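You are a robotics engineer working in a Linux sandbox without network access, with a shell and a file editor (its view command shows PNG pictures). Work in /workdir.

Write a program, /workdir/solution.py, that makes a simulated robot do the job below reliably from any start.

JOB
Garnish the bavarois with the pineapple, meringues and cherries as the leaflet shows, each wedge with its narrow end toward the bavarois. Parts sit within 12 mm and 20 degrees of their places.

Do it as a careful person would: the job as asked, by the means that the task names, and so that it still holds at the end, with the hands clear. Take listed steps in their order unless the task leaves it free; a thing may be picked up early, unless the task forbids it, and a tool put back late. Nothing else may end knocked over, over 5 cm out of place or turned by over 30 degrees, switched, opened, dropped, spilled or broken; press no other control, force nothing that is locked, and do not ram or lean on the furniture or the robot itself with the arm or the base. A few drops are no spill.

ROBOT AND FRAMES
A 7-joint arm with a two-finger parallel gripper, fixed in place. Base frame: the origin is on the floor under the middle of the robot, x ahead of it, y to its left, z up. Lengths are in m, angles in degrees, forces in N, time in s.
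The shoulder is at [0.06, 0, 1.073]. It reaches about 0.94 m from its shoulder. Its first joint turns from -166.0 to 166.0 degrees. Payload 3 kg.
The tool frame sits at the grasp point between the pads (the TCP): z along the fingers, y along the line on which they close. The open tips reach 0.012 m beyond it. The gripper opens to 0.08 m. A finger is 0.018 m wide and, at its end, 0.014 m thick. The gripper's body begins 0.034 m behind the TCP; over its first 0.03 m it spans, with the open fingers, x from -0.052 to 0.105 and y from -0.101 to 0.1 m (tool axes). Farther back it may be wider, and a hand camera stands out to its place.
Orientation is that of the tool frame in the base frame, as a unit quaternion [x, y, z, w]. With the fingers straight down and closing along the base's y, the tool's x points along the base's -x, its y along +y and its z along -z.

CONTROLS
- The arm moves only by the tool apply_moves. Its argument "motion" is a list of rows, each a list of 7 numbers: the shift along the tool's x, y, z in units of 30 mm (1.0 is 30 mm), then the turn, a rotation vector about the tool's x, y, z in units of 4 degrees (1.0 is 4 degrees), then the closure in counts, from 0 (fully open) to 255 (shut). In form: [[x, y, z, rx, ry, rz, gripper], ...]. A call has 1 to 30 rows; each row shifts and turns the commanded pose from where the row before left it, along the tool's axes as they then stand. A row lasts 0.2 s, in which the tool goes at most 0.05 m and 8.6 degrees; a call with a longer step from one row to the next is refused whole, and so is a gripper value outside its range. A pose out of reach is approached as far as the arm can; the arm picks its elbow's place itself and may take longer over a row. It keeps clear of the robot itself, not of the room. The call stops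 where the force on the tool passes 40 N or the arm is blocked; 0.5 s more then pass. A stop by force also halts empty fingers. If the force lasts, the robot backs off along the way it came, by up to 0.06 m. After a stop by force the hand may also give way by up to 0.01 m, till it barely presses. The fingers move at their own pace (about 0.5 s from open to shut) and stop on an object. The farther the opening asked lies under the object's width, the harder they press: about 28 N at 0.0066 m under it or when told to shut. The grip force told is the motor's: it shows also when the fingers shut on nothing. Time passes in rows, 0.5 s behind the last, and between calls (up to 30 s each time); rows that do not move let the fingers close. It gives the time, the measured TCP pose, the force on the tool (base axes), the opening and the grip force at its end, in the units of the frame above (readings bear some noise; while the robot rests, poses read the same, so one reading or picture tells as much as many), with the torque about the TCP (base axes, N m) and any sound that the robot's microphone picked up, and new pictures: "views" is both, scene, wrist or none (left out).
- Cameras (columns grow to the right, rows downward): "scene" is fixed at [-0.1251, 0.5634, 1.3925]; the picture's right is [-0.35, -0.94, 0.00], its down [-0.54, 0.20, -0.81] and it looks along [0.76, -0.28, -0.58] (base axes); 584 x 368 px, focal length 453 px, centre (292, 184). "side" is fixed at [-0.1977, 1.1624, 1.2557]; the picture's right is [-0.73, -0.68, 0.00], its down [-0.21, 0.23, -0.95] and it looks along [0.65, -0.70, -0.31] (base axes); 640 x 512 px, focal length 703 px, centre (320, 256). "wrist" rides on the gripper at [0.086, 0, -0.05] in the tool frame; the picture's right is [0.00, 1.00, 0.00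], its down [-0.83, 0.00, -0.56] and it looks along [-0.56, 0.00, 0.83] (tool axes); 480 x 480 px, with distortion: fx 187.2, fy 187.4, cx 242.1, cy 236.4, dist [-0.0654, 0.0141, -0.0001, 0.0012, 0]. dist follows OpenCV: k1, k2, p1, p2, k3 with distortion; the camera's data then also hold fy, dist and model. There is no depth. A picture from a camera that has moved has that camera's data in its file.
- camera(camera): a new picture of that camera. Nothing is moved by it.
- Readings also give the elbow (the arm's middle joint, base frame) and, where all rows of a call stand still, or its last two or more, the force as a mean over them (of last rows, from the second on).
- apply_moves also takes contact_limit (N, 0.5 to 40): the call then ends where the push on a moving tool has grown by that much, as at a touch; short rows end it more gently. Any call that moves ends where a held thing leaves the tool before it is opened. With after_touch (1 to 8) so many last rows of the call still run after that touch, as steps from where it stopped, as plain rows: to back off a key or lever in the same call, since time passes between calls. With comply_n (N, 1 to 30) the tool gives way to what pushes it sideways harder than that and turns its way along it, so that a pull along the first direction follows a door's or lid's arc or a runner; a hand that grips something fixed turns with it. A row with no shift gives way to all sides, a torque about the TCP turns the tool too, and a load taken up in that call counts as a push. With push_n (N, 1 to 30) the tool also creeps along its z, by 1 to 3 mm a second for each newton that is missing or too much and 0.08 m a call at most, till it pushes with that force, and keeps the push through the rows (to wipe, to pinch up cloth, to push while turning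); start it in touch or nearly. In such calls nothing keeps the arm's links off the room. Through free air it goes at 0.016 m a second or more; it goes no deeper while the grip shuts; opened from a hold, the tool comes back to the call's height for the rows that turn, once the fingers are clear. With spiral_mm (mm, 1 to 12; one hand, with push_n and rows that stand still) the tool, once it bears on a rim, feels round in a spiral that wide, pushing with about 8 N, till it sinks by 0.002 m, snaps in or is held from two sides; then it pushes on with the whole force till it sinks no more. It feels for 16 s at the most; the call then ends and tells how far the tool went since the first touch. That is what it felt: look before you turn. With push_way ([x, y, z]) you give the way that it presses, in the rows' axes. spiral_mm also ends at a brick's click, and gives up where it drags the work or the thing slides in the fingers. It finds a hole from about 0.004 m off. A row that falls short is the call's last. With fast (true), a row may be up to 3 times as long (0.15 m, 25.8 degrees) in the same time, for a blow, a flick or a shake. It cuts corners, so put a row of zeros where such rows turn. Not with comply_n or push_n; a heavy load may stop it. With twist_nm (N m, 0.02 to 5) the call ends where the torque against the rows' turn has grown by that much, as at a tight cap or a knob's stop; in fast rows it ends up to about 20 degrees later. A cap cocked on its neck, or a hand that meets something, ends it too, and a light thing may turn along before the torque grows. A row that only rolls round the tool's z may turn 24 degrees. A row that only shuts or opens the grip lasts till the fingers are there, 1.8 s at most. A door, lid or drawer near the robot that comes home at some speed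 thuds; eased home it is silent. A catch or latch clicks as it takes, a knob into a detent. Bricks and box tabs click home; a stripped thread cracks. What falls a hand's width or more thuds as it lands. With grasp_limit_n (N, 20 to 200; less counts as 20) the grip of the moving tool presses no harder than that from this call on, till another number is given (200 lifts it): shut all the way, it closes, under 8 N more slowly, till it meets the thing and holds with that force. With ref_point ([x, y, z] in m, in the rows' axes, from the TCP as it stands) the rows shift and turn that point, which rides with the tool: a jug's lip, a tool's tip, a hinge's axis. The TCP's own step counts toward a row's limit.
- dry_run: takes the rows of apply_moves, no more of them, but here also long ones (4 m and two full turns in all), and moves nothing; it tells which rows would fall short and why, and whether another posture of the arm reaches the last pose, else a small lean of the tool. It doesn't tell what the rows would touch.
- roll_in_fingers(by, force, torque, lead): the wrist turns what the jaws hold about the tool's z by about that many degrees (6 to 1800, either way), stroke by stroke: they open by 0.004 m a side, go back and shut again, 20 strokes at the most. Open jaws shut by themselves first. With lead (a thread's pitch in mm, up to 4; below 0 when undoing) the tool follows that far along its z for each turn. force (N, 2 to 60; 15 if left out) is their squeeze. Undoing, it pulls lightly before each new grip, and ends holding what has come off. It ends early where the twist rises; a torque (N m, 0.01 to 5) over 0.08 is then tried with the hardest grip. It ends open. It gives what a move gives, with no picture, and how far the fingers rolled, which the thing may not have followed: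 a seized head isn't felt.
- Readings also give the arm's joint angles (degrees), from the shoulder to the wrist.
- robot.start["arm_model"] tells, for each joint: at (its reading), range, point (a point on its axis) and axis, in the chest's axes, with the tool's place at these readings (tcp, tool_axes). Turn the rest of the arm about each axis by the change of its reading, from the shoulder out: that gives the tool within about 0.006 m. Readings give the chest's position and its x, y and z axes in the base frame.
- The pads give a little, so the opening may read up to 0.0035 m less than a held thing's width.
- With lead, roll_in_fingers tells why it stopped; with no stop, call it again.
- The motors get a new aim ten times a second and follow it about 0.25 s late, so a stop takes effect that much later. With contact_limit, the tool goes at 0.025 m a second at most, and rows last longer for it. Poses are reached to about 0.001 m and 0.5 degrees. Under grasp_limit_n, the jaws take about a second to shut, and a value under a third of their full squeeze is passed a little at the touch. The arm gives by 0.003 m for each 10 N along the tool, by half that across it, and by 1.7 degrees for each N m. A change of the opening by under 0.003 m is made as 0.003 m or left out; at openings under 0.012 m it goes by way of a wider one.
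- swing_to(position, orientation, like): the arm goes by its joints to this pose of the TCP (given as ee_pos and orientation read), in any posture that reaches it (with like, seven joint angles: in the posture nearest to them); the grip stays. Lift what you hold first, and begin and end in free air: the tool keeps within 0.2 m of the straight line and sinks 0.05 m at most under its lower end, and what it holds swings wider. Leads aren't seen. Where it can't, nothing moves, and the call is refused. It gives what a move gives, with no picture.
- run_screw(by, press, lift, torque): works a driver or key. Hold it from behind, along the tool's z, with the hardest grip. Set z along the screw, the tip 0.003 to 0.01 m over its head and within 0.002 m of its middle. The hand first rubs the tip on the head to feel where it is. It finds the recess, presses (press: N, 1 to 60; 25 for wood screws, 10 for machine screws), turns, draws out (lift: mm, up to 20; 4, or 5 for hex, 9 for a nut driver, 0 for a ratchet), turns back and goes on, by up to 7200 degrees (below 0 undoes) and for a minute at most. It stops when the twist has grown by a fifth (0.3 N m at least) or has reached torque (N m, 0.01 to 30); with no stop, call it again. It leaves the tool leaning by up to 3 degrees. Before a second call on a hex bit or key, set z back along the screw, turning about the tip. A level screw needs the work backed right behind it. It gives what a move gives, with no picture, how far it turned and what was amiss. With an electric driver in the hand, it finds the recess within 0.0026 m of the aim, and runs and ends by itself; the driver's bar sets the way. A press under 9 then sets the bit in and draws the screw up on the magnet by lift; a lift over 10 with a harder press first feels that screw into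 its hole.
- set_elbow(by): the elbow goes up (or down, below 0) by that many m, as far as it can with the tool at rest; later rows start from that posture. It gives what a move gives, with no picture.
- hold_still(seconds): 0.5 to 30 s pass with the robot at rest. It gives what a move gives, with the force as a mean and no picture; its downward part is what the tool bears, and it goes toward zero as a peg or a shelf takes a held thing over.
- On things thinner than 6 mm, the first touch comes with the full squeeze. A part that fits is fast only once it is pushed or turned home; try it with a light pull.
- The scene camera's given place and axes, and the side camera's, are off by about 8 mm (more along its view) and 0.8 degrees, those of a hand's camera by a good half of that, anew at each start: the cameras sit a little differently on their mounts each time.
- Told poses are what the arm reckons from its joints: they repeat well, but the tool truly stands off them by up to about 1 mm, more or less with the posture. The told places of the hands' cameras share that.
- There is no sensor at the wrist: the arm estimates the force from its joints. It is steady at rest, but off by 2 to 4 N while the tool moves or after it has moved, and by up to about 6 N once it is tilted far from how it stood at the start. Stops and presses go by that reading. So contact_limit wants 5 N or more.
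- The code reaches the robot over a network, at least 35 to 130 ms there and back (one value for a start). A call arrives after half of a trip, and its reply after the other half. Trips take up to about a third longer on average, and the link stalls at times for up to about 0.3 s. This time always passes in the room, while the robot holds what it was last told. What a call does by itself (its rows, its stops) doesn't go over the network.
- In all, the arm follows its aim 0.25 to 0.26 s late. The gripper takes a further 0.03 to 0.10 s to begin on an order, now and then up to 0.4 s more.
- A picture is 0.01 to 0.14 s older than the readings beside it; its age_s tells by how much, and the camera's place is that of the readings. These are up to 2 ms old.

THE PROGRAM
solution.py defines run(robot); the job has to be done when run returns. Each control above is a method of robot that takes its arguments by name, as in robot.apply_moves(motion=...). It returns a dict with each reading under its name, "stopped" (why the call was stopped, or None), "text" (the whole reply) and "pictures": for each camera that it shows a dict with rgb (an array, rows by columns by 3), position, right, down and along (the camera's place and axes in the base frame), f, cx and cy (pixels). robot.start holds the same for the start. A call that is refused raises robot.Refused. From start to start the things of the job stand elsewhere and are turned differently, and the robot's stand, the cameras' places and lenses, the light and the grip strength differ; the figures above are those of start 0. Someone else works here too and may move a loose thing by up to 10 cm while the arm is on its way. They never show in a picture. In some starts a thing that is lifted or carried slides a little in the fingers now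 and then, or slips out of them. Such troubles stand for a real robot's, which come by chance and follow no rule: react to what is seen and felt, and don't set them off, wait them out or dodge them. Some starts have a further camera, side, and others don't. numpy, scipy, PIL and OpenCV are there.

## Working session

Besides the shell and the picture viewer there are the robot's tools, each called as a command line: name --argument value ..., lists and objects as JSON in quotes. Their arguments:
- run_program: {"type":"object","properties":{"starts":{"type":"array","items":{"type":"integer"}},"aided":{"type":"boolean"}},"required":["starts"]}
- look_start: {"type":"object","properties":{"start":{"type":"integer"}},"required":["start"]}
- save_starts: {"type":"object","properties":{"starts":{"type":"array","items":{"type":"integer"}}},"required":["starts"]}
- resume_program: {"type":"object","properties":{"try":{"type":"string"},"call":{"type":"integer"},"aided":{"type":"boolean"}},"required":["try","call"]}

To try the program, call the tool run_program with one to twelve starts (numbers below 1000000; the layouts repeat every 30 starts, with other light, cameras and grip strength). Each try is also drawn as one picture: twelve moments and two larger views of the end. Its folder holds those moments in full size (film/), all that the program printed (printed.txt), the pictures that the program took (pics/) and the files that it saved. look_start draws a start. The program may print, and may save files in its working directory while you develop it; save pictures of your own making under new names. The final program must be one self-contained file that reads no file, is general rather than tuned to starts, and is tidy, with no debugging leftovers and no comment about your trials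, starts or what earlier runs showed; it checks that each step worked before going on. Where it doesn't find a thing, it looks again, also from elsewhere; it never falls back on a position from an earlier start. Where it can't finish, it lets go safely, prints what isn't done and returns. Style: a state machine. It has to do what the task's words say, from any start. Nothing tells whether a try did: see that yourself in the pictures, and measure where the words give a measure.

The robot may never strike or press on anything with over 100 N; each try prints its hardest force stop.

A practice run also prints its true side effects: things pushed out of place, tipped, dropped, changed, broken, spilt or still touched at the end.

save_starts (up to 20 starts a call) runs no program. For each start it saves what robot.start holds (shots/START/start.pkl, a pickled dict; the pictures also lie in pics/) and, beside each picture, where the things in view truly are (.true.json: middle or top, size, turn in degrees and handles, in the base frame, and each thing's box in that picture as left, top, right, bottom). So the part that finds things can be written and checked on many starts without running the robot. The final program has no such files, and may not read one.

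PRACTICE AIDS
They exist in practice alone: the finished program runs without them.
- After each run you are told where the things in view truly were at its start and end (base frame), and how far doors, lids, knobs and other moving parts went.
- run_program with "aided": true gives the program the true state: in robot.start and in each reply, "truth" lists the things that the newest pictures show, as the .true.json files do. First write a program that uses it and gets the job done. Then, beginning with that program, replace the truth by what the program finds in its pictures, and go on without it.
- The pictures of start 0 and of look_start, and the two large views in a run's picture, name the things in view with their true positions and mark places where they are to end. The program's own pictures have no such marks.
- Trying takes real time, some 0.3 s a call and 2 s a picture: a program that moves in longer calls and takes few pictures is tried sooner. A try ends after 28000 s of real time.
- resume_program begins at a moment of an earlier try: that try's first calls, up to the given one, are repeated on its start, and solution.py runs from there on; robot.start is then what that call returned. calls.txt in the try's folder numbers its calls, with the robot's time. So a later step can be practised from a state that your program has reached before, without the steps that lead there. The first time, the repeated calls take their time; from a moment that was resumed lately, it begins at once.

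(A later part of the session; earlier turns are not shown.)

```bash
cd /workdir && wc -l src/*.py && cat src/a_head.py
```

```text
  165 src/a_head.py
  296 src/b_plan.py
  462 src/c_view.py
  400 src/d_job.py
  119 src/dev_aided.py
   92 src/dev_probe.py
   50 src/dev_probe2.py
   51 src/dev_probe3.py
   40 src/dev_probe4.py
   36 src/dev_probe5.py
   46 src/dev_wrap.py
 1757 total
"""Garnish the pineapple bavarois as its leaflet shows.

The leaflet's steps: four wedges on the plate between the hollows, narrow end
inward; four meringues on the plate in line with the hollows; the ring on the
middle of the top; a cherry in each hollow.

Lengths are in m and angles in degrees, in the base frame unless noted.
"""

from collections import Counter
from dataclasses import dataclass, field, replace
from enum import Enum, auto
from itertools import product

import cv2
import numpy as np
from scipy.ndimage import uniform_filter1d
from scipy.optimize import least_squares, linear_sum_assignment
from scipy.spatial.transform import Rotation

# --------------------------------------------------------------------------
# The things of the job
# --------------------------------------------------------------------------

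TABLE_Z = 0.740
TRAY_Z, TRAY_RIM_Z = 0.744, 0.752
TRAY_HALF = np.array([0.100, 0.125])
PLATE_Z, PLATE_RIM_Z = 0.748, 0.755
PLATE_WELL_RADIUS, PLATE_RADIUS = 0.114, 0.132
TOP_Z, TOP_RADIUS, FOOT_RADIUS = 0.818, 0.061, 0.081
GARNISH_RADIUS = 0.098          # wedges and meringues, from the plate's middle
HOLLOW_RADIUS = 0.042           # hollows, from the plate's middle
HOLLOW_DEPTH = 0.002
LEAFLET_WIDTH, LEAFLET_LENGTH, LEAFLET_LEAN = 0.420, 0.297, 28.0
STAND_RADIUS = 0.28

PLACE_SLACK, TURN_SLACK = 0.007, 12.0       # well inside the 12 mm and 20 degrees allowed

UP = np.array([0.0, 0.0, 1.0])


def unit(angle):
    """The level unit vector(s) that point toward the given angle(s)."""
    a = np.radians(angle)
    return np.stack([np.cos(a), np.sin(a), np.zeros_like(a)], axis=-1)


def bearing(vector):
    return np.degrees(np.arctan2(vector[..., 1], vector[..., 0]))


def wrap(angle, low=-180.0):
    return (angle - low) % 360.0 + low


def level_distance(a, b):
    return np.hypot(a[..., 0] - b[..., 0], a[..., 1] - b[..., 1])


def first(pair):
    return pair[0]


def at_height(point, z):
    return np.array([point[0], point[1], z])


def revolved(profile):
    """Points on a body of revolution, from (radius, height) pairs."""
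    circle = unit(np.arange(0.0, 360.0, 10.0))
    return np.vstack([r * circle + z * UP for r, z in profile])


@dataclass(frozen=True, eq=False)
class Kind:
    """A kind of garnish. Its frame has the origin in the middle of its foot."""
    name: str
    count: int
    height: float
    radius: float       # of an upright cylinder that holds it
    width: float        # between the pads
    squeeze_to: float   # the opening that holds it gently; None for a brittle part, which is felt for
    tip_gaps: tuple     # heights of the fingertips over its foot at which it holds well
    hull: np.ndarray    # points whose convex hull is its shape


WEDGE = Kind("wedge", 4, 0.016, 0.017, 0.025, 0.021, (0.002, 0.005, 0.0095), np.array(   # x: toward the wide end
    [(x, side * y, z) for x, y in ((-0.011, 0.0067), (0.011, 0.0122))
     for side in (-1, 1) for z in (0.0, 0.016)]))
MERINGUE = Kind("meringue", 4, 0.027, 0.014, 0.028, None, (0.003, 0.0045), revolved(
    [(0.0095, 0.0), (0.014, 0.005), (0.013, 0.011), (0.008, 0.018), (0.0005, 0.0265)]))
RING = Kind("ring", 1, 0.015, 0.027, 0.052, 0.0467, (0.004,), revolved(
    [(0.024, 0.0), (0.0265, 0.003), (0.0265, 0.011), (0.024, 0.014)]))
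CHERRY = Kind("cherry", 4, 0.018, 0.010, 0.020, 0.0157, (0.005,), revolved(
    [(0.0096 * np.cos(a), 0.009 + 0.0094 * np.sin(a)) for a in np.radians(np.arange(-70, 71, 20))]))
STEPS = (WEDGE, MERINGUE, RING, CHERRY)


@dataclass(eq=False)
class Part:
    """A garnish, or a place for one."""
    kind: Kind
    pos: np.ndarray
    yaw: float = 0.0

    def matches(self, other, slack=PLACE_SLACK, turn_slack=TURN_SLACK):
        return (other.kind is self.kind and np.linalg.norm(other.pos - self.pos) < slack
                and (self.kind is not WEDGE or abs(wrap(other.yaw - self.yaw)) < turn_slack))


@dataclass(eq=False)
class Site:
    """Where a larger thing stands, and how it is turned."""
    pos: np.ndarray
    yaw: float = 0.0

    def local(self, points):
        offset = points - self.pos
        return offset @ unit(self.yaw), offset @ unit(self.yaw + 90.0)


@dataclass
class World:
    plate: Site = None      # yaw: toward one of the hollows
    leaflet: Site = None    # the middle of its lower edge; yaw: along that edge, to the right
    trays: list = field(default_factory=list)
    parts: list = field(default_factory=list)
    traces: list = field(default_factory=list)      # where parts were when they went missing
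    balks: list = field(default_factory=list)       # tool poses at which a grasp came to nothing

    def places(self, kind):
        """Where the leaflet shows the parts of this kind."""
        middle = at_height(self.plate.pos, 0.0)
        if kind is RING:
            return [Part(kind, middle + TOP_Z * UP)]
        radius, z, turn = {WEDGE: (GARNISH_RADIUS, PLATE_Z, 45.0),
                           MERINGUE: (GARNISH_RADIUS, PLATE_Z, 0.0),
                           CHERRY: (HOLLOW_RADIUS, TOP_Z - HOLLOW_DEPTH, 0.0)}[kind]
        angles = self.plate.yaw + turn + 90.0 * np.arange(4)
        return [Part(kind, middle + radius * unit(a) + z * UP, a) for a in angles]

    def open_places(self, kind):
        return [place for place in self.places(kind) if not any(map(place.matches, self.parts))]

    def loose_parts(self, kind):
        return [part for part in self.parts if part.kind is kind and not any(map(part.matches, self.places(kind)))]

    def missing(self, kind):
        return kind.count - sum(part.kind is kind for part in self.parts)

    def could_hold(self, point):
        """Whether a part could rest here: not on a tray's rim and not on the robot's own stand."""
        on_rim = any(abs((np.abs(tray.local(point)) - TRAY_HALF).max() + 0.003) < 0.009 for tray in self.trays)
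        return not on_rim and np.hypot(*point[:2]) > STAND_RADIUS

    def top_under(self, point):
        """The height of the bavarois at this point."""
        return TOP_Z - HOLLOW_DEPTH * any(level_distance(point, hollow.pos) < 0.01 for hollow in self.places(CHERRY))

    def floor_under(self, point):
        """The height of the plate, tray or table at this point."""
        radius = level_distance(point, self.plate.pos)
        if radius < PLATE_RADIUS:
            return np.interp(radius, [PLATE_WELL_RADIUS - 0.005, PLATE_RADIUS], [PLATE_Z, PLATE_RIM_Z])
        return TRAY_Z if any((np.abs(tray.local(point)) < TRAY_HALF).all() for tray in self.trays) else TABLE_Z
```

```bash
cd /workdir && cat src/d_job.py
```

```text
# --------------------------------------------------------------------------
# Driving the robot
# --------------------------------------------------------------------------

TOUCH = 6.0                     # N on the tool that end a careful move
FAINT_GRIP, LIGHT_GRIP = 0.45, 1.0      # N between the pads
GRIP_STEP = MAX_OPENING / 255


class Hand:
    """Moves the tool through Poses, works the grip and takes the hand camera's pictures."""

    def __init__(self, robot):
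        self.robot, self.reading = robot, robot.start
        self.closure = 0
        self.held = None            # the kind of part in the fingers
        self.mount = np.zeros(6)
        self.aim_pos, self.aim_axes = self.measured()

    def measured(self):
        return np.array(self.reading["ee_pos"], float), Rotation.from_quat(self.reading["orientation"]).as_matrix()

    @property
    def pose(self):
        _, y, z = self.aim_axes.T
        heading = bearing(y) + 90.0
        return Pose(self.aim_pos, heading, np.degrees(np.arctan2(z @ unit(heading), -z[2])))

    @property
    def opening(self):
        return self.reading["opening"]

    @property
    def twist(self):
        """How far the upper arm is turned about its length; 0 with the elbow straight up."""
        return abs(self.reading["joint angles"][2])

    def still_row(self):
        return [0.0] * 6 + [self.closure]

    def send(self, rows, **options):
        for start in range(0, len(rows), 30):
            self.reading = self.robot.apply_moves(motion=rows[start:start + 30], **options)
            stopped, slack = self.reading["stopped"], self.reading["grasp_force"] < LIGHT_GRIP
            if self.held and ("left the tool" in str(stopped) or (slack and self.held.squeeze_to)):
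                self.held = None
            if stopped:
                self.aim_pos, self.aim_axes = self.measured()
                return False
        return True

    def move(self, way, step=0.035, **options):
        """Go through these poses; tells whether the last was reached."""
        rows, pos, axes = [], self.aim_pos, self.aim_axes
        for start, goal in zip([self.pose] + way, way):
            for pose in interpolate(start, goal, step, 7.0):
                turn = Rotation.from_matrix(axes.T @ pose.axes).as_rotvec(degrees=True)
                rows.append([*map(float, axes.T @ (pose.pos - pos) / 0.03), *map(float, turn / 4.0), self.closure])
                pos, axes = pose.pos, pose.axes
        if not self.send(rows + [self.still_row()], **options):
            return False
        true_pos, true_axes = self.measured()
        miss, skew = np.linalg.norm(true_pos - pos), np.degrees(Rotation.from_matrix(true_axes.T @ axes).magnitude())
        self.aim_pos, self.aim_axes = (true_pos, true_axes) if miss > 0.0015 or skew > 0.8 else (pos, axes)
        return miss < 0.004 and skew < 2.5

    def raise_elbow(self):
        self.reading = self.robot.set_elbow(by=0.2)

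    def swing_straight(self):
        """Take the same pose with the arm untwisted. The tool swings wide, so it has to be high over everything."""
        position, roll = self.reading["ee_pos"], self.reading["joint angles"][6]
        like = [float(bearing(position - SHOULDER)), 0.0, 0.0, 120.0, 0.0, 50.0, roll]
        self.reading = self.robot.swing_to(position=position, orientation=self.reading["orientation"], like=like)
        self.aim_pos, self.aim_axes = self.measured()

    def lower(self, goal):
        """Go down gently; tells whether the goal was reached. The force is only estimated, so a touch is checked once."""
        for _ in range(2):
            self.move([goal], 0.004, contact_limit=TOUCH)
            if np.linalg.norm(self.measured()[0] - goal.pos) < 0.0025:
                return True
        return False

    def ask_opening(self, opening):
        """The fingers go to this opening during the next call."""
        self.closure = int(round(255 - opening / GRIP_STEP))

    def grip(self, opening):
        """Bring the fingers to this opening, and give the force between them."""
        self.held = None
        self.ask_opening(opening)
        self.send([self.still_row()])
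        return self.reading["grasp_force"]

    def pinch(self, width):
        """Close step by step till the pads just bear. So small a step is only made by way of a wider opening."""
        opening, faint = width, 0
        while opening > width - 0.006:
            self.grip(opening + 0.005)
            force = self.grip(opening)
            faint += force > FAINT_GRIP
            if force > LIGHT_GRIP or faint == 3:
                return True
            if force <= FAINT_GRIP:
                opening -= GRIP_STEP
        return False

    def take(self, kind):
        bears = self.grip(kind.squeeze_to) > LIGHT_GRIP if kind.squeeze_to else self.pinch(kind.width)
        self.held = kind if bears and self.opening < kind.width + 0.005 else None
        return bool(self.held)

    def look(self):
        picture = self.robot.camera(camera="wrist")["pictures"]
        return wrist_view({**self.reading, "pictures": picture}, self.mount)


# --------------------------------------------------------------------------
# The job
# --------------------------------------------------------------------------

class State(Enum):
    FIND_PLATE = auto()
    MEASURE_PLATE = auto()
    FIND_TRAYS = auto()
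    CHOOSE = auto()
    SEARCH = auto()
    APPROACH = auto()
    ALIGN = auto()
    GRASP = auto()
    CARRY = auto()
    PLACE = auto()
    INSPECT = auto()
    RECOVER = auto()
    FINISH = auto()
    DONE = auto()


MAX_VISITS = {State.FIND_PLATE: 3, State.FIND_TRAYS: 3, State.SEARCH: 12, State.APPROACH: 60,
              State.GRASP: 30, State.RECOVER: 15, State.INSPECT: 60}
SAFE_Z = 1.08                   # over everything on the table
TRAY_VIEW, PLATE_VIEW = 0.20, 0.27      # camera heights


class Job:
    """Each state is a method of the same name that gives the next state."""

    def __init__(self, robot):
        self.robot, self.hand, self.world = robot, Hand(robot), World()
        self.visits = Counter()
        self.kind = None            # of the step in hand
        self.transfer = None
        self.searched = False       # whether a search has failed since the last move of a part
        self.overview = None

    def run(self):
        state = State.FIND_PLATE
        while state is not State.DONE:
            self.visits[state] += 1
            if self.visits[state] > MAX_VISITS.get(state, np.inf):
                state = State.FINISH
            try:
                state = getattr(self, state.name.lower())()
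            except self.robot.Refused as refusal:
                print(f"The robot refused a call: {refusal}")
                state = State.DONE if state is State.FINISH else State.FINISH

    # ---- Moving and looking

    def travel(self, goal, opening):
        """Go to this pose clear of everything. The arm is kept untwisted, since its joints otherwise run out."""
        hand = self.hand
        if hand.twist > 25.0:
            hand.raise_elbow()
        if hand.twist > 75.0 and not hand.held:
            self.stand_back(self.world.plate.pos)
            hand.swing_straight()
        return hand.move(route(self.world, hand.pose, goal, opening))

    def stand_back(self, target, turn=0.0):
        goal = facing_back(at_height(target, SAFE_Z) - 0.16 * unit(bearing(target - SHOULDER)), turn)
        self.hand.move([self.hand.pose.at(max(SAFE_Z, self.hand.pose.pos[2])), goal])

    def look_from_afar(self, target, turn=0.0):
        self.hand.ask_opening(MAX_OPENING)
        self.stand_back(target, turn)
        return self.hand.look()

    def look_down_at(self, target, height):
        """The picture from over this point, or None if the camera can't get there."""
        pose = vantage(self.world, self.hand.pose, at_height(target, TRAY_Z), height)
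        if pose is None:
            return None
        self.travel(pose, self.hand.opening)
        return self.hand.look()

    def survey(self, target, height):
        view = self.look_down_at(target, height)
        if view:
            observe(self.world, view)

    def sight_part(self, slack, turn_slack):
        """Look, and give the part of the transfer as far as is known now, if that is about where it was."""
        observe(self.world, self.hand.look())
        return next((part for part in self.world.parts if part.matches(self.transfer.part, slack, turn_slack)), None)

    def aim_at(self, part):
        """Shift the grasp along with a better measure of its part; tells whether it is still free."""
        old, pick = self.transfer.part, self.transfer.pick
        turn = wrap(part.yaw - old.yaw) if part.kind is WEDGE else 0.0
        pick = Pose(pick.pos + part.pos - old.pos, pick.heading + turn, pick.lean)
        self.transfer = replace(self.transfer, part=part, pick=pick)
        return np.isfinite(grasp_cost(self.world, pick, part.kind, part))

    # ---- Getting to know the table

    def find_plate(self):
        seen = [find_plate(View(picture), SHOULDER, 0.95) for picture in self.robot.start["pictures"].values()]
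        guesses = [middle for score, middle in sorted(seen, key=first, reverse=True) if score > PLATE_SCORE]
        for guess in guesses + [SHOULDER + 0.6 * unit(a) for a in (0.0, 45.0, 90.0, -45.0, -90.0)]:
            view = self.look_from_afar(guess)
            score, middle = find_plate(view, guess, 0.3)
            if score > PLATE_SCORE and level_distance(middle, guess) > 0.08:
                view = self.look_from_afar(middle)
                score, middle = find_plate(view, middle, 0.08)
            if score > PLATE_SCORE:
                self.world.plate, self.overview = Site(middle), view
                self.locate_leaflet()
                return State.MEASURE_PLATE
        return State.FINISH

    def locate_leaflet(self):
        for turn in (0.0, 40.0, -40.0):
            view = self.look_from_afar(self.world.plate.pos, turn) if turn else self.overview
            score, site = find_leaflet(view, self.world.plate)
            if score > LEAFLET_SCORE:
                self.world.leaflet = site
                return

    def measure_plate(self):
        """See the hollows from all sides, which also tells how the hand's camera truly sits."""
        sightings = []
        for turn, z in ((-80.0, 0.90), (0.0, 0.93), (90.0, 0.88), (180.0, 0.91)):
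            self.travel(facing_back(at_height(self.world.plate.pos, z), turn), MAX_OPENING)
            view = self.hand.look()
            hollows = find_hollows(view, self.world.plate.pos)
            if hollows:
                sightings.append((view, *hollows))
        if len(sightings) >= 3:
            mount, site, misfit = calibrate(sightings)
            if misfit < 1.0:
                self.hand.mount, self.world.plate = mount, site
                self.overview.mounted(mount)
                return State.FIND_TRAYS
        return State.FIND_PLATE

    def find_trays(self):
        """Each tray is looked for where the overview shows most of its garnishes."""
        world = self.world
        for hint in tray_hints(world, self.overview):
            if len(world.trays) == 2 or any(level_distance(hint, tray.pos) < 0.16 for tray in world.trays):
                continue
            view = self.look_down_at(hint, TRAY_VIEW + 0.04)
            score, tray = find_tray(view, hint) if view else (0.0, None)
            if score > TRAY_SCORE:
                world.trays.append(tray)
                self.survey(tray.pos, TRAY_VIEW)
        if len(world.trays) == 2:
            return State.CHOOSE
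        self.overview = self.look_from_afar(world.plate.pos, 50.0 * (-1) ** self.visits[State.FIND_TRAYS])
        return State.FIND_TRAYS

    # ---- Garnishing

    def choose(self):
        self.kind = next((kind for kind in STEPS if self.world.open_places(kind)), None)
        if self.kind is None:
            return State.FINISH
        if self.world.missing(self.kind) > 0 and not self.searched:
            return State.SEARCH
        self.transfer = plan_transfer(self.world, self.kind)
        return State.APPROACH if self.transfer else State.FINISH

    def search(self):
        """Look for a missing part: where it was last, on the plate and the trays, then all round."""
        world = self.world
        middle = world.plate.pos
        traces = [part.pos for part in reversed(world.traces) if part.kind is self.kind][:3]
        near = [(pos, height) for height in (TRAY_VIEW, 0.15) for pos in traces]
        trays = [(tray.pos, TRAY_VIEW) for tray in world.trays]
        sides = [(middle + 0.12 * unit(a), 0.17) for a in world.plate.yaw + np.arange(22.5, 360.0, 90.0)]
        table = [(middle + r * unit(a), PLATE_VIEW) for r in (0.25, 0.45) for a in np.arange(0.0, 360.0, 45.0)]
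        for target, height in near + trays + sides + table:
            if level_distance(target, SHOULDER) > 0.25:
                self.survey(target, height)
            if world.missing(self.kind) <= 0:
                return State.CHOOSE
        self.searched = True
        return State.CHOOSE

    def approach(self):
        opening = open_width(self.kind)
        self.hand.ask_opening(opening)
        if not self.travel(self.transfer.pick.raised(HOVER), opening):
            return State.RECOVER
        part = self.sight_part(0.006, 10.0)
        if part is None or part not in self.world.loose_parts(self.kind) or not self.aim_at(part):
            self.world.balks.append(self.transfer.pick)
            return State.CHOOSE
        return State.ALIGN

    def align(self):
        """From just over the part, check that it still lies where the last look showed it."""
        if not self.hand.move([self.transfer.pick.raised(self.kind.height + 0.004)], 0.015):
            return State.RECOVER
        before = self.transfer.part
        part = self.sight_part(0.004, 6.0)
        if part is not None:
            part.pos = (part.pos + before.pos) / 2
            if self.aim_at(part):
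                return State.GRASP
        self.world.balks.append(self.transfer.pick)
        self.hand.move([self.hand.pose.raised(0.03)], 0.015)
        return State.CHOOSE

    def grasp(self):
        hand, pick = self.hand, self.transfer.pick
        if not (hand.lower(pick) and hand.take(self.kind)):
            return State.RECOVER
        self.world.parts.remove(self.transfer.part)
        self.searched = False
        lifted = hand.move([pick.raised(0.025)], 0.012)
        return State.CARRY if lifted and hand.held else State.RECOVER

    def carry(self):
        arrived = self.travel(self.transfer.put.raised(0.025), self.kind.width)
        return State.PLACE if arrived and self.hand.held else State.RECOVER

    def place(self):
        hand, put = self.hand, self.transfer.put
        hand.look()
        hand.lower(put.raised(0.0015))
        hand.grip(open_width(self.kind))
        self.world.parts.append(replace(self.transfer.place))
        hand.move([hand.pose.raised(0.04)], 0.015)
        return State.INSPECT

    def inspect(self):
        """From over the plate, check where it stands and where every part on it lies."""
        world, place = self.world, self.transfer.place
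        if level_distance(place.pos, world.plate.pos) > PLATE_RADIUS:
            self.survey(place.pos, TRAY_VIEW)
            return State.CHOOSE
        view = self.look_down_at(world.plate.pos, PLATE_VIEW) or self.hand.look()
        score, middle = find_plate(view, world.plate.pos, 0.15)
        if score > PLATE_SCORE and level_distance(middle, world.plate.pos) > 0.009:
            hollows = find_hollows(view, middle)
            world.plate = hollows[0] if hollows else Site(middle, world.plate.yaw)
            return State.INSPECT
        observe(world, view)
        return State.CHOOSE

    def recover(self):
        """After a stop, a failed grip or a slip: set down what is still held, rise and look again."""
        self.let_go()
        self.world.balks.append(self.transfer.pick)
        self.world.traces.append(Part(self.kind, self.hand.pose.pos))
        self.survey(self.hand.pose.pos, TRAY_VIEW)
        return State.CHOOSE

    def let_go(self):
        hand = self.hand
        if hand.held:
            pick = self.transfer.pick
            if level_distance(hand.pose.pos, pick.pos) > 0.005:
                self.travel(pick.raised(0.025), self.kind.width)
            hand.lower(pick.raised(0.001))
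        hand.grip(open_width(self.kind))
        hand.move([hand.pose.raised(0.04)], 0.015)

    def finish(self):
        """Leave the hand empty and clear of everything, and say what isn't done."""
        if self.world.plate is None:
            print("Not done: the bavarois was not found.")
            return State.DONE
        if self.hand.held:
            self.let_go()
        if self.hand.pose.pos[2] < TOP_Z + 0.1:
            self.travel(facing_back(at_height(self.world.plate.pos, TOP_Z + 0.15)), self.hand.opening)
        undone = [f"{len(places)} of {kind.count} ({kind.name})" for kind in STEPS
                  if (places := self.world.open_places(kind))]
        print("Not done; still to be placed: " + ", ".join(undone) + "." if undone else "The bavarois is garnished.")
        return State.DONE


def run(robot):
    Job(robot).run()
```

```bash
cd /workdir && cat src/c_view.py
```

```text
# --------------------------------------------------------------------------
# Pictures
# --------------------------------------------------------------------------

def smooth(image, sigma):
    return cv2.GaussianBlur(image, (0, 0), sigma)


def ramp(values, low, high):
    return np.clip((values - low) / (high - low), 0.0, 1.0)


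def closed(image, span):
    """The image with dark gaps up to so many pixels wide filled in."""
    return cv2.morphologyEx(image, cv2.MORPH_CLOSE, cv2.getStructuringElement(cv2.MORPH_ELLIPSE, (int(span) | 1,) * 2))


def over_ground(values, low, high, span):
    """How far each pixel's value lies over the median round it, which is taken to be between low and high."""
    ground = cv2.medianBlur(np.uint8(255 * ramp(values, low, high)), span)
    return values - low - ground * np.float32((high - low) / 255)


def pixels_at(image, pixels, fill=0.0):
    """The image's values at (column, row) pairs."""
    flat = np.ascontiguousarray(pixels.reshape(-1, pixels.shape[-2], 2), np.float32)
    values = cv2.remap(image, flat, None, cv2.INTER_LINEAR, borderMode=cv2.BORDER_CONSTANT, borderValue=fill)
    return values.reshape(pixels.shape[:-1])


def level_grid(middle, half, cell):
    """A square of points round the middle, at its height."""
    steps = cell * np.arange(-round(half / cell), round(half / cell) + 1)
    x, y = np.meshgrid(steps, steps)
    return middle + np.dstack([x, y, np.zeros_like(x)])


def ring_mean(image, inner, outer, cell):
    """For each cell of a level grid, the mean over a ring round it."""
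    radius = level_distance(level_grid(np.zeros(3), outer, cell), np.zeros(3))
    kernel = ((radius >= inner) & (radius <= outer)).astype(np.float32)
    return cv2.filter2D(image, -1, kernel / kernel.sum())


def peak(scores):
    return np.unravel_index(np.argmax(scores), scores.shape)


class View:
    """A picture, its camera's geometry and its colours as logarithms, which shade does not change.

    mount: how far the camera truly sits from its told place, as a shift and a turn in its own axes.
    """

    def __init__(self, picture, mount=np.zeros(6)):
        self.picture = picture
        self.mounted(mount)
        channels = np.log(smooth(np.asarray(picture["rgb"], np.float32), 0.6) + 4.0)
        self.light = channels[..., 1].copy()
        self.red, self.blue = channels[..., 0] - self.light, channels[..., 2] - self.light
        self.clear = np.ones_like(self.light)

    def mounted(self, mount):
        told = np.column_stack([self.picture[axis] for axis in ("right", "down", "along")])
        self.position = np.asarray(self.picture["position"]) + told @ mount[:3]
        self.axes = told @ Rotation.from_rotvec(mount[3:], degrees=True).as_matrix()
        return self

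    def project(self, points):
        """The pixels of these points; those outside the lens's field land outside the picture."""
        local = (points - self.position) @ self.axes
        ahead = local[..., 2] > 0.4 * np.linalg.norm(local, axis=-1)
        depth = np.where(ahead, local[..., 2], 1.0)
        x, y = local[..., 0] / depth, local[..., 1] / depth
        lens = self.picture
        if lens.get("dist") is not None:
            k1, k2, p1, p2, k3 = lens["dist"]
            r2 = x * x + y * y
            gain = 1 + r2 * (k1 + r2 * (k2 + r2 * k3))
            x, y = (x * gain + 2 * p1 * x * y + p2 * (r2 + 2 * x * x),
                    y * gain + 2 * p2 * x * y + p1 * (r2 + 2 * y * y))
        pixels = np.stack([lens["f"] * x + lens["cx"], lens.get("fy", lens["f"]) * y + lens["cy"]], axis=-1)
        return np.where(ahead[..., None], pixels, -1000.0)

    def sample(self, image, points, fill=0.0):
        return pixels_at(image, self.project(points), fill)

    def cover(self, points):
        """Mark what lies behind the convex body with these points as hidden."""
        pixels = self.project(points)
        pixels = pixels[pixels[:, 0] > -1000.0]
        if len(pixels) >= 3:
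            cv2.fillConvexPoly(self.clear, cv2.convexHull(np.round(pixels).astype(np.int32)), 0.0)


FINGER_SHADE = np.vstack([box_points([-0.011, 0.011], [-0.002, 0.017], [0.014, -0.008]),
                          box_points([-0.012, 0.012], [0.004, 0.034], [-0.036])])
BODY_SHADE = box_points([-0.01, 0.023], np.linspace(-0.1, 0.1, 21), [-0.033, -0.06])


def wrist_view(reading, mount):
    """The hand camera's picture, with what the hand itself hides marked."""
    view = View(reading["pictures"]["wrist"], mount)
    axes = Rotation.from_quat(reading["orientation"]).as_matrix()
    finger = FINGER_SHADE + [0.0, reading["opening"] / 2, 0.0]
    for points in (finger, finger * [1, -1, 1], BODY_SHADE):
        view.cover(np.asarray(reading["ee_pos"]) + points @ axes.T)
    return view


# --------------------------------------------------------------------------
# Finding the plate, the leaflet and the trays
# --------------------------------------------------------------------------

PLATE_SCORE = 0.009


def find_plate(view, middle, half):
    """The likeliest middle of a teal plate under a yellow top, with its score."""
    cell = 0.004
    grid = level_grid(at_height(middle, PLATE_RIM_Z), half + 0.16, cell)
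    teal = view.sample(np.clip(view.blue - view.red, -0.3, 0.15), grid, -0.2)
    yellow = view.sample(np.clip(-view.blue - 0.15, 0.0, 0.27) * view.clear, grid + (TOP_Z - PLATE_RIM_Z) * UP)
    rim = ring_mean(teal, 0.105, 0.13, cell) - ring_mean(teal, 0.135, 0.16, cell)
    scores = np.maximum(rim, 0.0) * ring_mean(yellow, 0.0, 0.058, cell) * (level_distance(grid, middle) < half)
    return scores.max(), at_height(grid[peak(scores)], 0.0)


def find_hollows(view, middle):
    """The plate's site and the pixels of the four hollows' middles, or None."""
    cell, rim = 0.0005, 0.010
    grid = level_grid(at_height(middle, TOP_Z), 0.085, cell)
    orange = ramp(view.sample(view.red - view.blue, grid), 0.0, 1.6)
    spots = ring_mean(orange, 0.0, 0.008, cell) - ring_mean(orange, 0.012, 0.016, cell)
    middles = level_grid(grid[len(grid) // 2, len(grid) // 2], 0.025, 0.001)
    pattern = HOLLOW_RADIUS * unit(np.arange(0.0, 90.0, 1.5)[:, None] + 90.0 * np.arange(4))
    cells = (middles[:, :, None, None] + pattern - grid[0, 0])[..., :2] / cell
    scores = np.sort(pixels_at(spots, cells.reshape(len(middles), -1, 2)).reshape(cells.shape[:-1]))[..., :3].mean(-1)
    row, column, turn = peak(scores)
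    if scores.max() < 0.08:
        return None
    circle = unit(np.arange(0.0, 360.0, 7.5))
    pixels = []
    for hollow in middles[row, column] + pattern[turn]:
        for half, step in ((0.005, 0.0005), (0.0006, 0.0001)):
            tries = level_grid(hollow, half, step)
            outer, inner = (view.sample(view.light, tries[:, :, None] + r * circle) for r in (rim + 0.0008, rim - 0.0008))
            hollow = tries[peak(np.tanh(np.abs(outer - inner) / 0.12).mean(axis=-1))]
        pixels.append(view.project(hollow))
    return Site(at_height(middles[row, column], 0.0), bearing(pattern[turn, 0])), np.array(pixels)


def calibrate(sightings):
    """The hand camera's mount and the plate's site that fit the hollows in all views, and the misfit in pixels."""
    guess = sightings[0][1]

    def misfit(values):
        errors = []
        for view, site, pixels in sightings:
            yaw = values[8] + 90.0 * round((site.yaw - guess.yaw) / 90.0)
            hollows = [*values[6:8], TOP_Z] + HOLLOW_RADIUS * unit(yaw + 90.0 * np.arange(4))
            errors.append((view.mounted(values[:6]).project(hollows) - pixels).ravel() / 0.5)
        return np.concatenate(errors + [values[:3] / 0.004, values[3:6] / 0.4])

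    fit = least_squares(misfit, [*np.zeros(6), *guess.pos[:2], guess.yaw], loss="soft_l1",
                        x_scale=[0.001] * 3 + [0.3] * 3 + [0.001] * 2 + [1.0])
    return fit.x[:6], Site(at_height(fit.x[6:8], 0.0), fit.x[8]), 0.5 * np.median(np.abs(fit.fun[:-6]))


LEAFLET_PLATES = ((-0.1535, 0.190, 0.045, 0.0335),     # the drawn plates: middle and half axes on its face
                  (-0.026, 0.071, 0.0685, 0.051),
                  (0.1255, 0.0645, 0.0515, 0.0515))
LEAFLET_SCORE = 0.05


def leaflet_face(leaflet, marks):
    """The points at these (right, up) marks on the leaflet's face."""
    lean = np.radians(LEAFLET_LEAN)
    upward = np.sin(lean) * unit(leaflet.yaw + 90.0) + np.cos(lean) * UP
    return leaflet.pos + marks[:, :1] * unit(leaflet.yaw) + marks[:, 1:2] * upward


def leaflet_points(leaflet):
    right = np.linspace(-0.5, 0.5, 15) * (LEAFLET_WIDTH + 0.01)
    return leaflet_face(leaflet, box_points(right, np.linspace(0.0, LEAFLET_LENGTH, 11), [0.0]))


def find_leaflet(view, plate):
    """The leaflet's site, from the teal plates drawn on it, with its score."""
    circle = unit(np.arange(0.0, 360.0, 20.0))[:, :2]
    bands = ((0.88, 1.0), (1.15, -0.6), (0.4, -0.4))
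    marks = np.vstack([[u, v] + size * circle * [a, b] for u, v, a, b in LEAFLET_PLATES for size, _ in bands])
    weights = np.tile(np.repeat([w for _, w in bands], len(circle)), len(LEAFLET_PLATES)) / (3 * len(circle))
    teal = np.where(view.clear, np.clip(view.blue - view.red, -0.4, 0.1), -0.2).astype(np.float32)

    def best_of(grid, yaw):
        scores = view.sample(teal, leaflet_face(Site(grid.reshape(-1, 1, 3), yaw), marks), -0.2) @ weights
        return scores.max(), Site(grid.reshape(-1, 3)[scores.argmax()], yaw)

    grid = level_grid(at_height(plate.pos, TABLE_Z + 0.0015), 0.45, 0.01)
    facing = bearing(plate.pos - SHOULDER) - 90.0
    _, site = max((best_of(grid, facing + turn) for turn in np.arange(-75.0, 76.0, 5.0)), key=first)
    grid = level_grid(site.pos, 0.012, 0.002)
    return max((best_of(grid, site.yaw + turn) for turn in np.arange(-5.0, 5.1, 1.0)), key=first)


TRAY_SCORE = 0.5


def find_tray(view, near):
    """The site of the tray round this point, from the sharp lines of its rim, with its score."""
    cell = 0.001
    grid = level_grid(at_height(near, TRAY_RIM_Z - 0.002), 0.28, cell)
    light, seen = view.sample(view.light, grid), view.sample(view.clear, grid)
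    seen = cv2.erode(seen, np.ones((7, 7))) > 0.99
    lines = smooth(light, 1.0) - smooth(light, 3.0)
    slopes = [cv2.Sobel(lines, cv2.CV_32F, *order) / 8 for order in ((1, 0), (0, 1))]
    along = np.linspace(-0.85, 0.85, 16)[:, None]

    def best_of(middles, yaw):
        x, y = unit(yaw), unit(yaw + 90.0)
        sides = []
        for across, lengthwise, (reach, length) in ((x, y, TRAY_HALF), (y, x, TRAY_HALF[::-1])):
            crossing = np.abs(slopes[0] * across[0] + slopes[1] * across[1])
            parallel = np.abs(slopes[0] * lengthwise[0] + slopes[1] * lengthwise[1])
            edge = smooth(np.where(seen, np.tanh(np.maximum(crossing - 2 * parallel, 0) / 0.012), 0.3).astype(np.float32), 2.0)
            for side in (-1, 1):
                points = middles[:, :, None] + side * (reach - 0.003) * across + along * length * lengthwise
                sides.append(pixels_at(edge, (points - grid[0, 0])[..., :2] / cell).mean(axis=-1))
        scores = np.mean(sides, axis=0)
        return scores.max(), Site(at_height(middles[peak(scores)], TRAY_Z), yaw)

    middles = level_grid(grid[len(grid) // 2, len(grid) // 2], 0.11, 0.003)
    _, site = max((best_of(middles, yaw) for yaw in np.arange(0.0, 180.0, 3.0)), key=first)
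    middles = level_grid(site.pos, 0.004, 0.001)
    return max((best_of(middles, site.yaw + turn) for turn in np.arange(-2.0, 2.1, 0.5)), key=first)


# --------------------------------------------------------------------------
# Finding the garnishes
# --------------------------------------------------------------------------

PART_SCORES = {WEDGE: 0.22, MERINGUE: 0.28, RING: 0.22, CHERRY: 0.25}
EXPECTED_SHARE = 0.65       # of those scores is enough where such a part was before
SIGHT = 0.34                # parts are made out up to this far from the camera
FAIR_VIEW, GOOD_VIEW, FULL_VIEW = 0.7, 0.9, 0.98
RIDGES = 8                  # round a meringue


def likeness(view, kind):
    """How much each pixel has this kind's colour, from 0 to 1. A meringue shares its pale one with the trays."""
    if kind is CHERRY:
        return ramp(view.red + 0.5 * np.minimum(view.blue, 0.0), 0.3, 0.7)
    if kind is MERINGUE:
        pale = ramp(view.blue, -0.65, -0.5) * ramp(view.red, -0.14, -0.06) * (1 - ramp(view.red, 0.35, 0.5))
        return pale * ramp(view.light - np.median(view.light), -1.0, -0.7)
    size = view.picture["f"] * RING.width / (view.position[2] - TRAY_Z)
    span = int(np.clip(2.6 * size, 61, 241)) | 1
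    flesh = ramp(over_ground(-view.blue - np.maximum(view.red - 0.4, 0.0), -0.1, 0.6, span), 0.25, 0.65)
    glare = ramp(over_ground(view.light, 2.5, 5.6, span), -0.15, 0.05) * closed(flesh, 0.5 * size)
    return closed(np.maximum(flesh, glare), 5)


def outline(view, part, above=0.0, count=48):
    """Evenly spread pixels on the outline of the part above this height, and the outward normals there."""
    hull = np.maximum(part.kind.hull, [-1.0, -1.0, above])
    points = part.pos + hull @ Rotation.from_euler("z", part.yaw, degrees=True).as_matrix().T
    corners = cv2.convexHull(view.project(points).astype(np.float32))[:, 0]
    sides = np.roll(corners, -1, axis=0) - corners
    lengths = np.linalg.norm(sides, axis=1) + 1e-9
    ends = np.cumsum(lengths)
    spread = (np.arange(count) + 0.5) / count * ends[-1]
    side = np.searchsorted(ends, spread)
    forward = sides[side] / lengths[side, None]
    pixels = corners[side] + forward * (spread - ends[side] + lengths[side])[:, None]
    return pixels, forward @ [[0.0, -1.0], [1.0, 0.0]]


def rosette_scores(view, image, spots):
    """For each spot, how much the surface of a meringue there looks pale and ridged all round; about 1 for a true one."""
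    angles = np.arange(0.0, 360.0, 45.0 / RIDGES)
    rings = ((0.0128, 0.008), (0.0115, 0.011), (0.0098, 0.014), (0.008, 0.017), (0.006, 0.02))
    points = spots[..., None, None, :] + np.array([r * unit(angles) + z * UP for r, z in rings])
    sight = view.position - spots.reshape(-1, 3).mean(axis=0) - 0.014 * UP
    facing = (0.85 * unit(angles) + 0.52 * UP) @ sight > 0.35 * np.linalg.norm(sight)
    pixels = view.project(points)
    light = pixels_at(view.light, pixels)
    ripple = light - (np.roll(light, 4, axis=-1) + np.roll(light, -4, axis=-1)) / 2

    def nearby_mean(values):
        return uniform_filter1d(values.mean(axis=-2), 17, mode="wrap")[..., facing]

    in_step = np.abs(nearby_mean(ripple * np.exp(1j * RIDGES * np.radians(angles))))
    ridged = (in_step / (np.sqrt(np.abs(nearby_mean(ripple ** 2))) + 0.01)).mean(axis=-1)
    pale = pixels_at(image, pixels)[..., facing].mean(axis=(-2, -1))
    return ridged / 0.4 * ramp(pale, 0.4, 0.8)


def outline_scores(view, image, part, shifts, above=0.0):
    """For each shift of the part, how well the picture shows its outline there; 1 at best."""
    pixels, normals = outline(view, part, above)
    middle = part.pos + part.kind.height / 2 * UP
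    pixels = pixels + (view.project(middle + shifts) - view.project(middle))[..., None, :]

    def across(channel, out):
        return pixels_at(channel, pixels + out * normals)

    def edge(out):
        steps = [weight * (across(channel, out - 1.3) - across(channel, out + 1.3))
                 for weight, channel in ((1.0, view.light), (2.0, view.red), (2.0, view.blue))]
        return np.tanh(np.linalg.norm(steps, axis=0) / 0.15)

    seen = across(view.clear, 1.0) + 1e-6
    share = np.minimum(seen.mean(axis=-1) / 0.7, 1.0)
    if part.kind is MERINGUE:
        sharpness = np.average((edge(-1.3) + edge(0.3)) / 2 - 0.7 * edge(3.5), axis=-1, weights=seen)
        return share * sharpness * rosette_scores(view, image, part.pos + shifts)
    band = 0.0044 * view.picture["f"] / np.linalg.norm(middle - view.position)
    profile = [across(image, out) for out in np.linspace(-band, band, 8)]
    overhang = 2 * np.mean(profile, axis=0) - 1
    even, square, contrast = (np.average(values, axis=-1, weights=seen)
                              for values in (overhang, overhang ** 2, profile[0] - profile[-1]))
    misfit = np.sqrt(square - 0.75 * even ** 2)     # blur gives an even overhang, which counts less
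    return share * (1 - 2 * misfit) * ramp(contrast, 0.35, 0.75)


def expected(part, known):
    return any(part.matches(other, 0.008, 20.0) for other in known)


def fit_part(view, image, part, known):
    """The part moved and turned to where its outline fits best, with its score."""
    def fit(start, turn, half, step):
        shifts = level_grid(np.zeros(3), half, step)
        turned = replace(start, yaw=wrap(start.yaw + turn))
        scores = outline_scores(view, image, turned, shifts)
        if start.kind is WEDGE:     # seen at a flat angle, its wet sides mirror the plate
            scores = np.maximum(scores, outline_scores(view, image, turned, shifts, WEDGE.height) - 0.08)
        return scores.max(), replace(turned, pos=start.pos + shifts[peak(scores)])

    def merit(result):      # from some sides a wedge has the same outline either way round
        return result[0] + 0.12 * expected(result[1], known)

    if part.kind is not WEDGE:
        return fit(fit(part, 0.0, 0.015, 0.0015)[1], 0.0, 0.002, 0.0004)
    rough = sorted((fit(part, turn, 0.0075, 0.00125) for turn in np.arange(0.0, 360.0, 10.0)), key=merit, reverse=True)
    return max((fit(guess, turn, 0.0016, 0.0004) for _, guess in rough[:3] for turn in np.arange(-6.0, 6.1, 1.5)), key=merit)


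def likely_spots(view, image, kind, middle, half):
    """Where parts of this kind may stand near middle: patches of their colour, or of edges that run all ways."""
    cell, size = 0.0015, kind.width / 2
    grid = level_grid(middle, half + 0.04, cell)
    pixels = view.project(grid + 0.45 * kind.height * UP)
    plan = pixels_at(image, pixels)
    if kind is MERINGUE:
        slopes = np.gradient(pixels_at(view.light, pixels))
        x, y = slopes * cv2.erode(plan, np.ones((3, 3))) / np.maximum(np.hypot(*slopes), 0.03)
        xx, xy, yy = (smooth(term, 0.7 * size / cell) for term in (x * x, x * y, y * y))
        scores = xx + yy - np.hypot(xx - yy, 2 * xy)
    else:
        hole = 0.45 * size if kind is RING else 0.0
        scores = ring_mean(plan, hole, size, cell) - 0.7 * ring_mean(plan, 1.5 * size, 1.5 * size + 0.006, cell)
    tops = (scores >= cv2.dilate(scores, np.ones((11, 11)))) & (scores > 0.2) & (level_distance(grid, middle) < half)
    return grid[tops][np.argsort(-scores[tops])[:20]]


def find_parts(view, kind, middle, half, floor=None, known=()):
    """Parts of this kind near middle, as (score, part). floor gives the height on which they stand, else middle's."""
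    image = likeness(view, kind) * view.clear
    known = [part for part in known if part.kind is kind]
    fresh = [Part(kind, at_height(pos, floor(pos)) if floor else pos) for pos in likely_spots(view, image, kind, middle, half)]
    found = []
    for start in known + fresh:
        if any(level_distance(start.pos, part.pos) < 0.008 for _, part in found):
            continue
        score, part = fit_part(view, image, start, known)
        if score > PART_SCORES[kind] * (EXPECTED_SHARE if expected(part, known) else 1.0):
            found.append((score, part))
    return found


def exposure(view, part):
    """How much of the part the picture would show well, from 0 to 1."""
    offset = part.pos - view.position
    near = 1 - ramp(np.linalg.norm(offset), SIGHT - 0.03, SIGHT + 0.07)
    steep = 1 - ramp(np.hypot(*offset[:2]) / max(-offset[2], 0.001), 1.2, 2.2)
    points = part.pos + revolved([(part.kind.radius, 0.0), (0.7 * part.kind.radius, 0.9 * part.kind.height)])
    return min(near, steep, view.sample(view.clear, points).mean())


def overlap(a, b):
    return np.linalg.norm(a.pos - b.pos) < 0.35 * (a.kind.width + b.kind.width)


def find_among(view, neighbours, parts):
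    """Those of these parts that are there after all, judged by the outline that no neighbour runs into."""
    images = {part.kind: likeness(view, part.kind) * view.clear for part in parts}
    for other in neighbours:
        view.cover(other.pos + revolved([(other.kind.radius + 0.002, z) for z in (0.0, other.kind.height)]))
    fits = [(part, *fit_part(view, images[part.kind], part, [part])) for part in parts]
    return [fit for part, score, fit in fits if expected(fit, [part]) and score > EXPECTED_SHARE * PART_SCORES[part.kind]]


def observe(world, view):
    """Bring the world's parts into line with a picture of the hand's camera; gives the parts that it shows.

    A part that should be in full view and isn't found is struck off; a half-hidden one is kept as it was.
    """
    found, due = [], []

    def scan(kinds, level, half, floor, parts):
        due.extend(part for part in parts if exposure(view, part) > FULL_VIEW)
        known = [part for part in parts if exposure(view, part) > FAIR_VIEW]
        for kind in kinds:
            found.extend((score, part) for score, part in find_parts(view, kind, level, half, floor, known)
                         if exposure(view, part) > (FAIR_VIEW if expected(part, known) else GOOD_VIEW)
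                         and (kind is not MERINGUE or world.could_hold(part.pos)))

    if world.leaflet:
        view.cover(leaflet_points(world.leaflet))
    on_top = [part for part in world.parts if part.pos[2] > TOP_Z - 0.01]
    if view.position[2] > TOP_Z + 0.04:
        kinds = [kind for kind in STEPS
                 if kind in (RING, CHERRY) or world.missing(kind) > 0 or any(part.kind is kind for part in on_top)]
        scan(kinds, at_height(world.plate.pos, TOP_Z), TOP_RADIUS - 0.004, world.top_under, on_top)
    view.cover(world.plate.pos + revolved([(FOOT_RADIUS - 0.002, PLATE_Z), (TOP_RADIUS + 0.001, TOP_Z)]))
    for part in on_top:
        view.cover(part.pos + 1.1 * part.kind.hull)
    reach = np.sqrt(max(SIGHT ** 2 - (view.position[2] - TRAY_Z) ** 2, 0.0))
    scan(STEPS, at_height(view.position, TRAY_Z), reach, world.floor_under,
         [part for part in world.parts if part not in on_top])

    def rank(fit):
        score, part = fit
        return part.kind is not RING, part.kind is MERINGUE, not expected(part, world.parts), -score

    shown = []
    for _, part in sorted(found, key=rank):
        if sum(other.kind is part.kind for other in shown) < part.kind.count and not any(overlap(part, o) for o in shown):
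            shown.append(part)
    shown += find_among(view, shown, [part for part in due if not any(overlap(part, other) for other in shown)])
    unseen = [part for part in world.parts if not any(overlap(part, other) for other in shown)]
    world.parts = shown + [part for part in unseen if part not in due]
    world.traces += [part for part in unseen if part in due]
    return shown


def tray_hints(world, view):
    """Points on the table round which a distant picture shows most pineapple or cherries, the best first."""
    view.cover(world.plate.pos + revolved([(PLATE_RADIUS, PLATE_Z), (TOP_RADIUS, TOP_Z)]))
    if world.leaflet:
        view.cover(leaflet_points(world.leaflet))
    hints = []
    for kind in (WEDGE, CHERRY):
        points = np.array([part.pos for _, part in find_parts(view, kind, at_height(world.plate.pos, TRAY_Z), 0.55)])
        for point in points:
            company = level_distance(points, point) < 0.14
            hints.append((company.sum(), points[company].mean(axis=0)))
    return [point for _, point in sorted(hints, key=first, reverse=True)]
```

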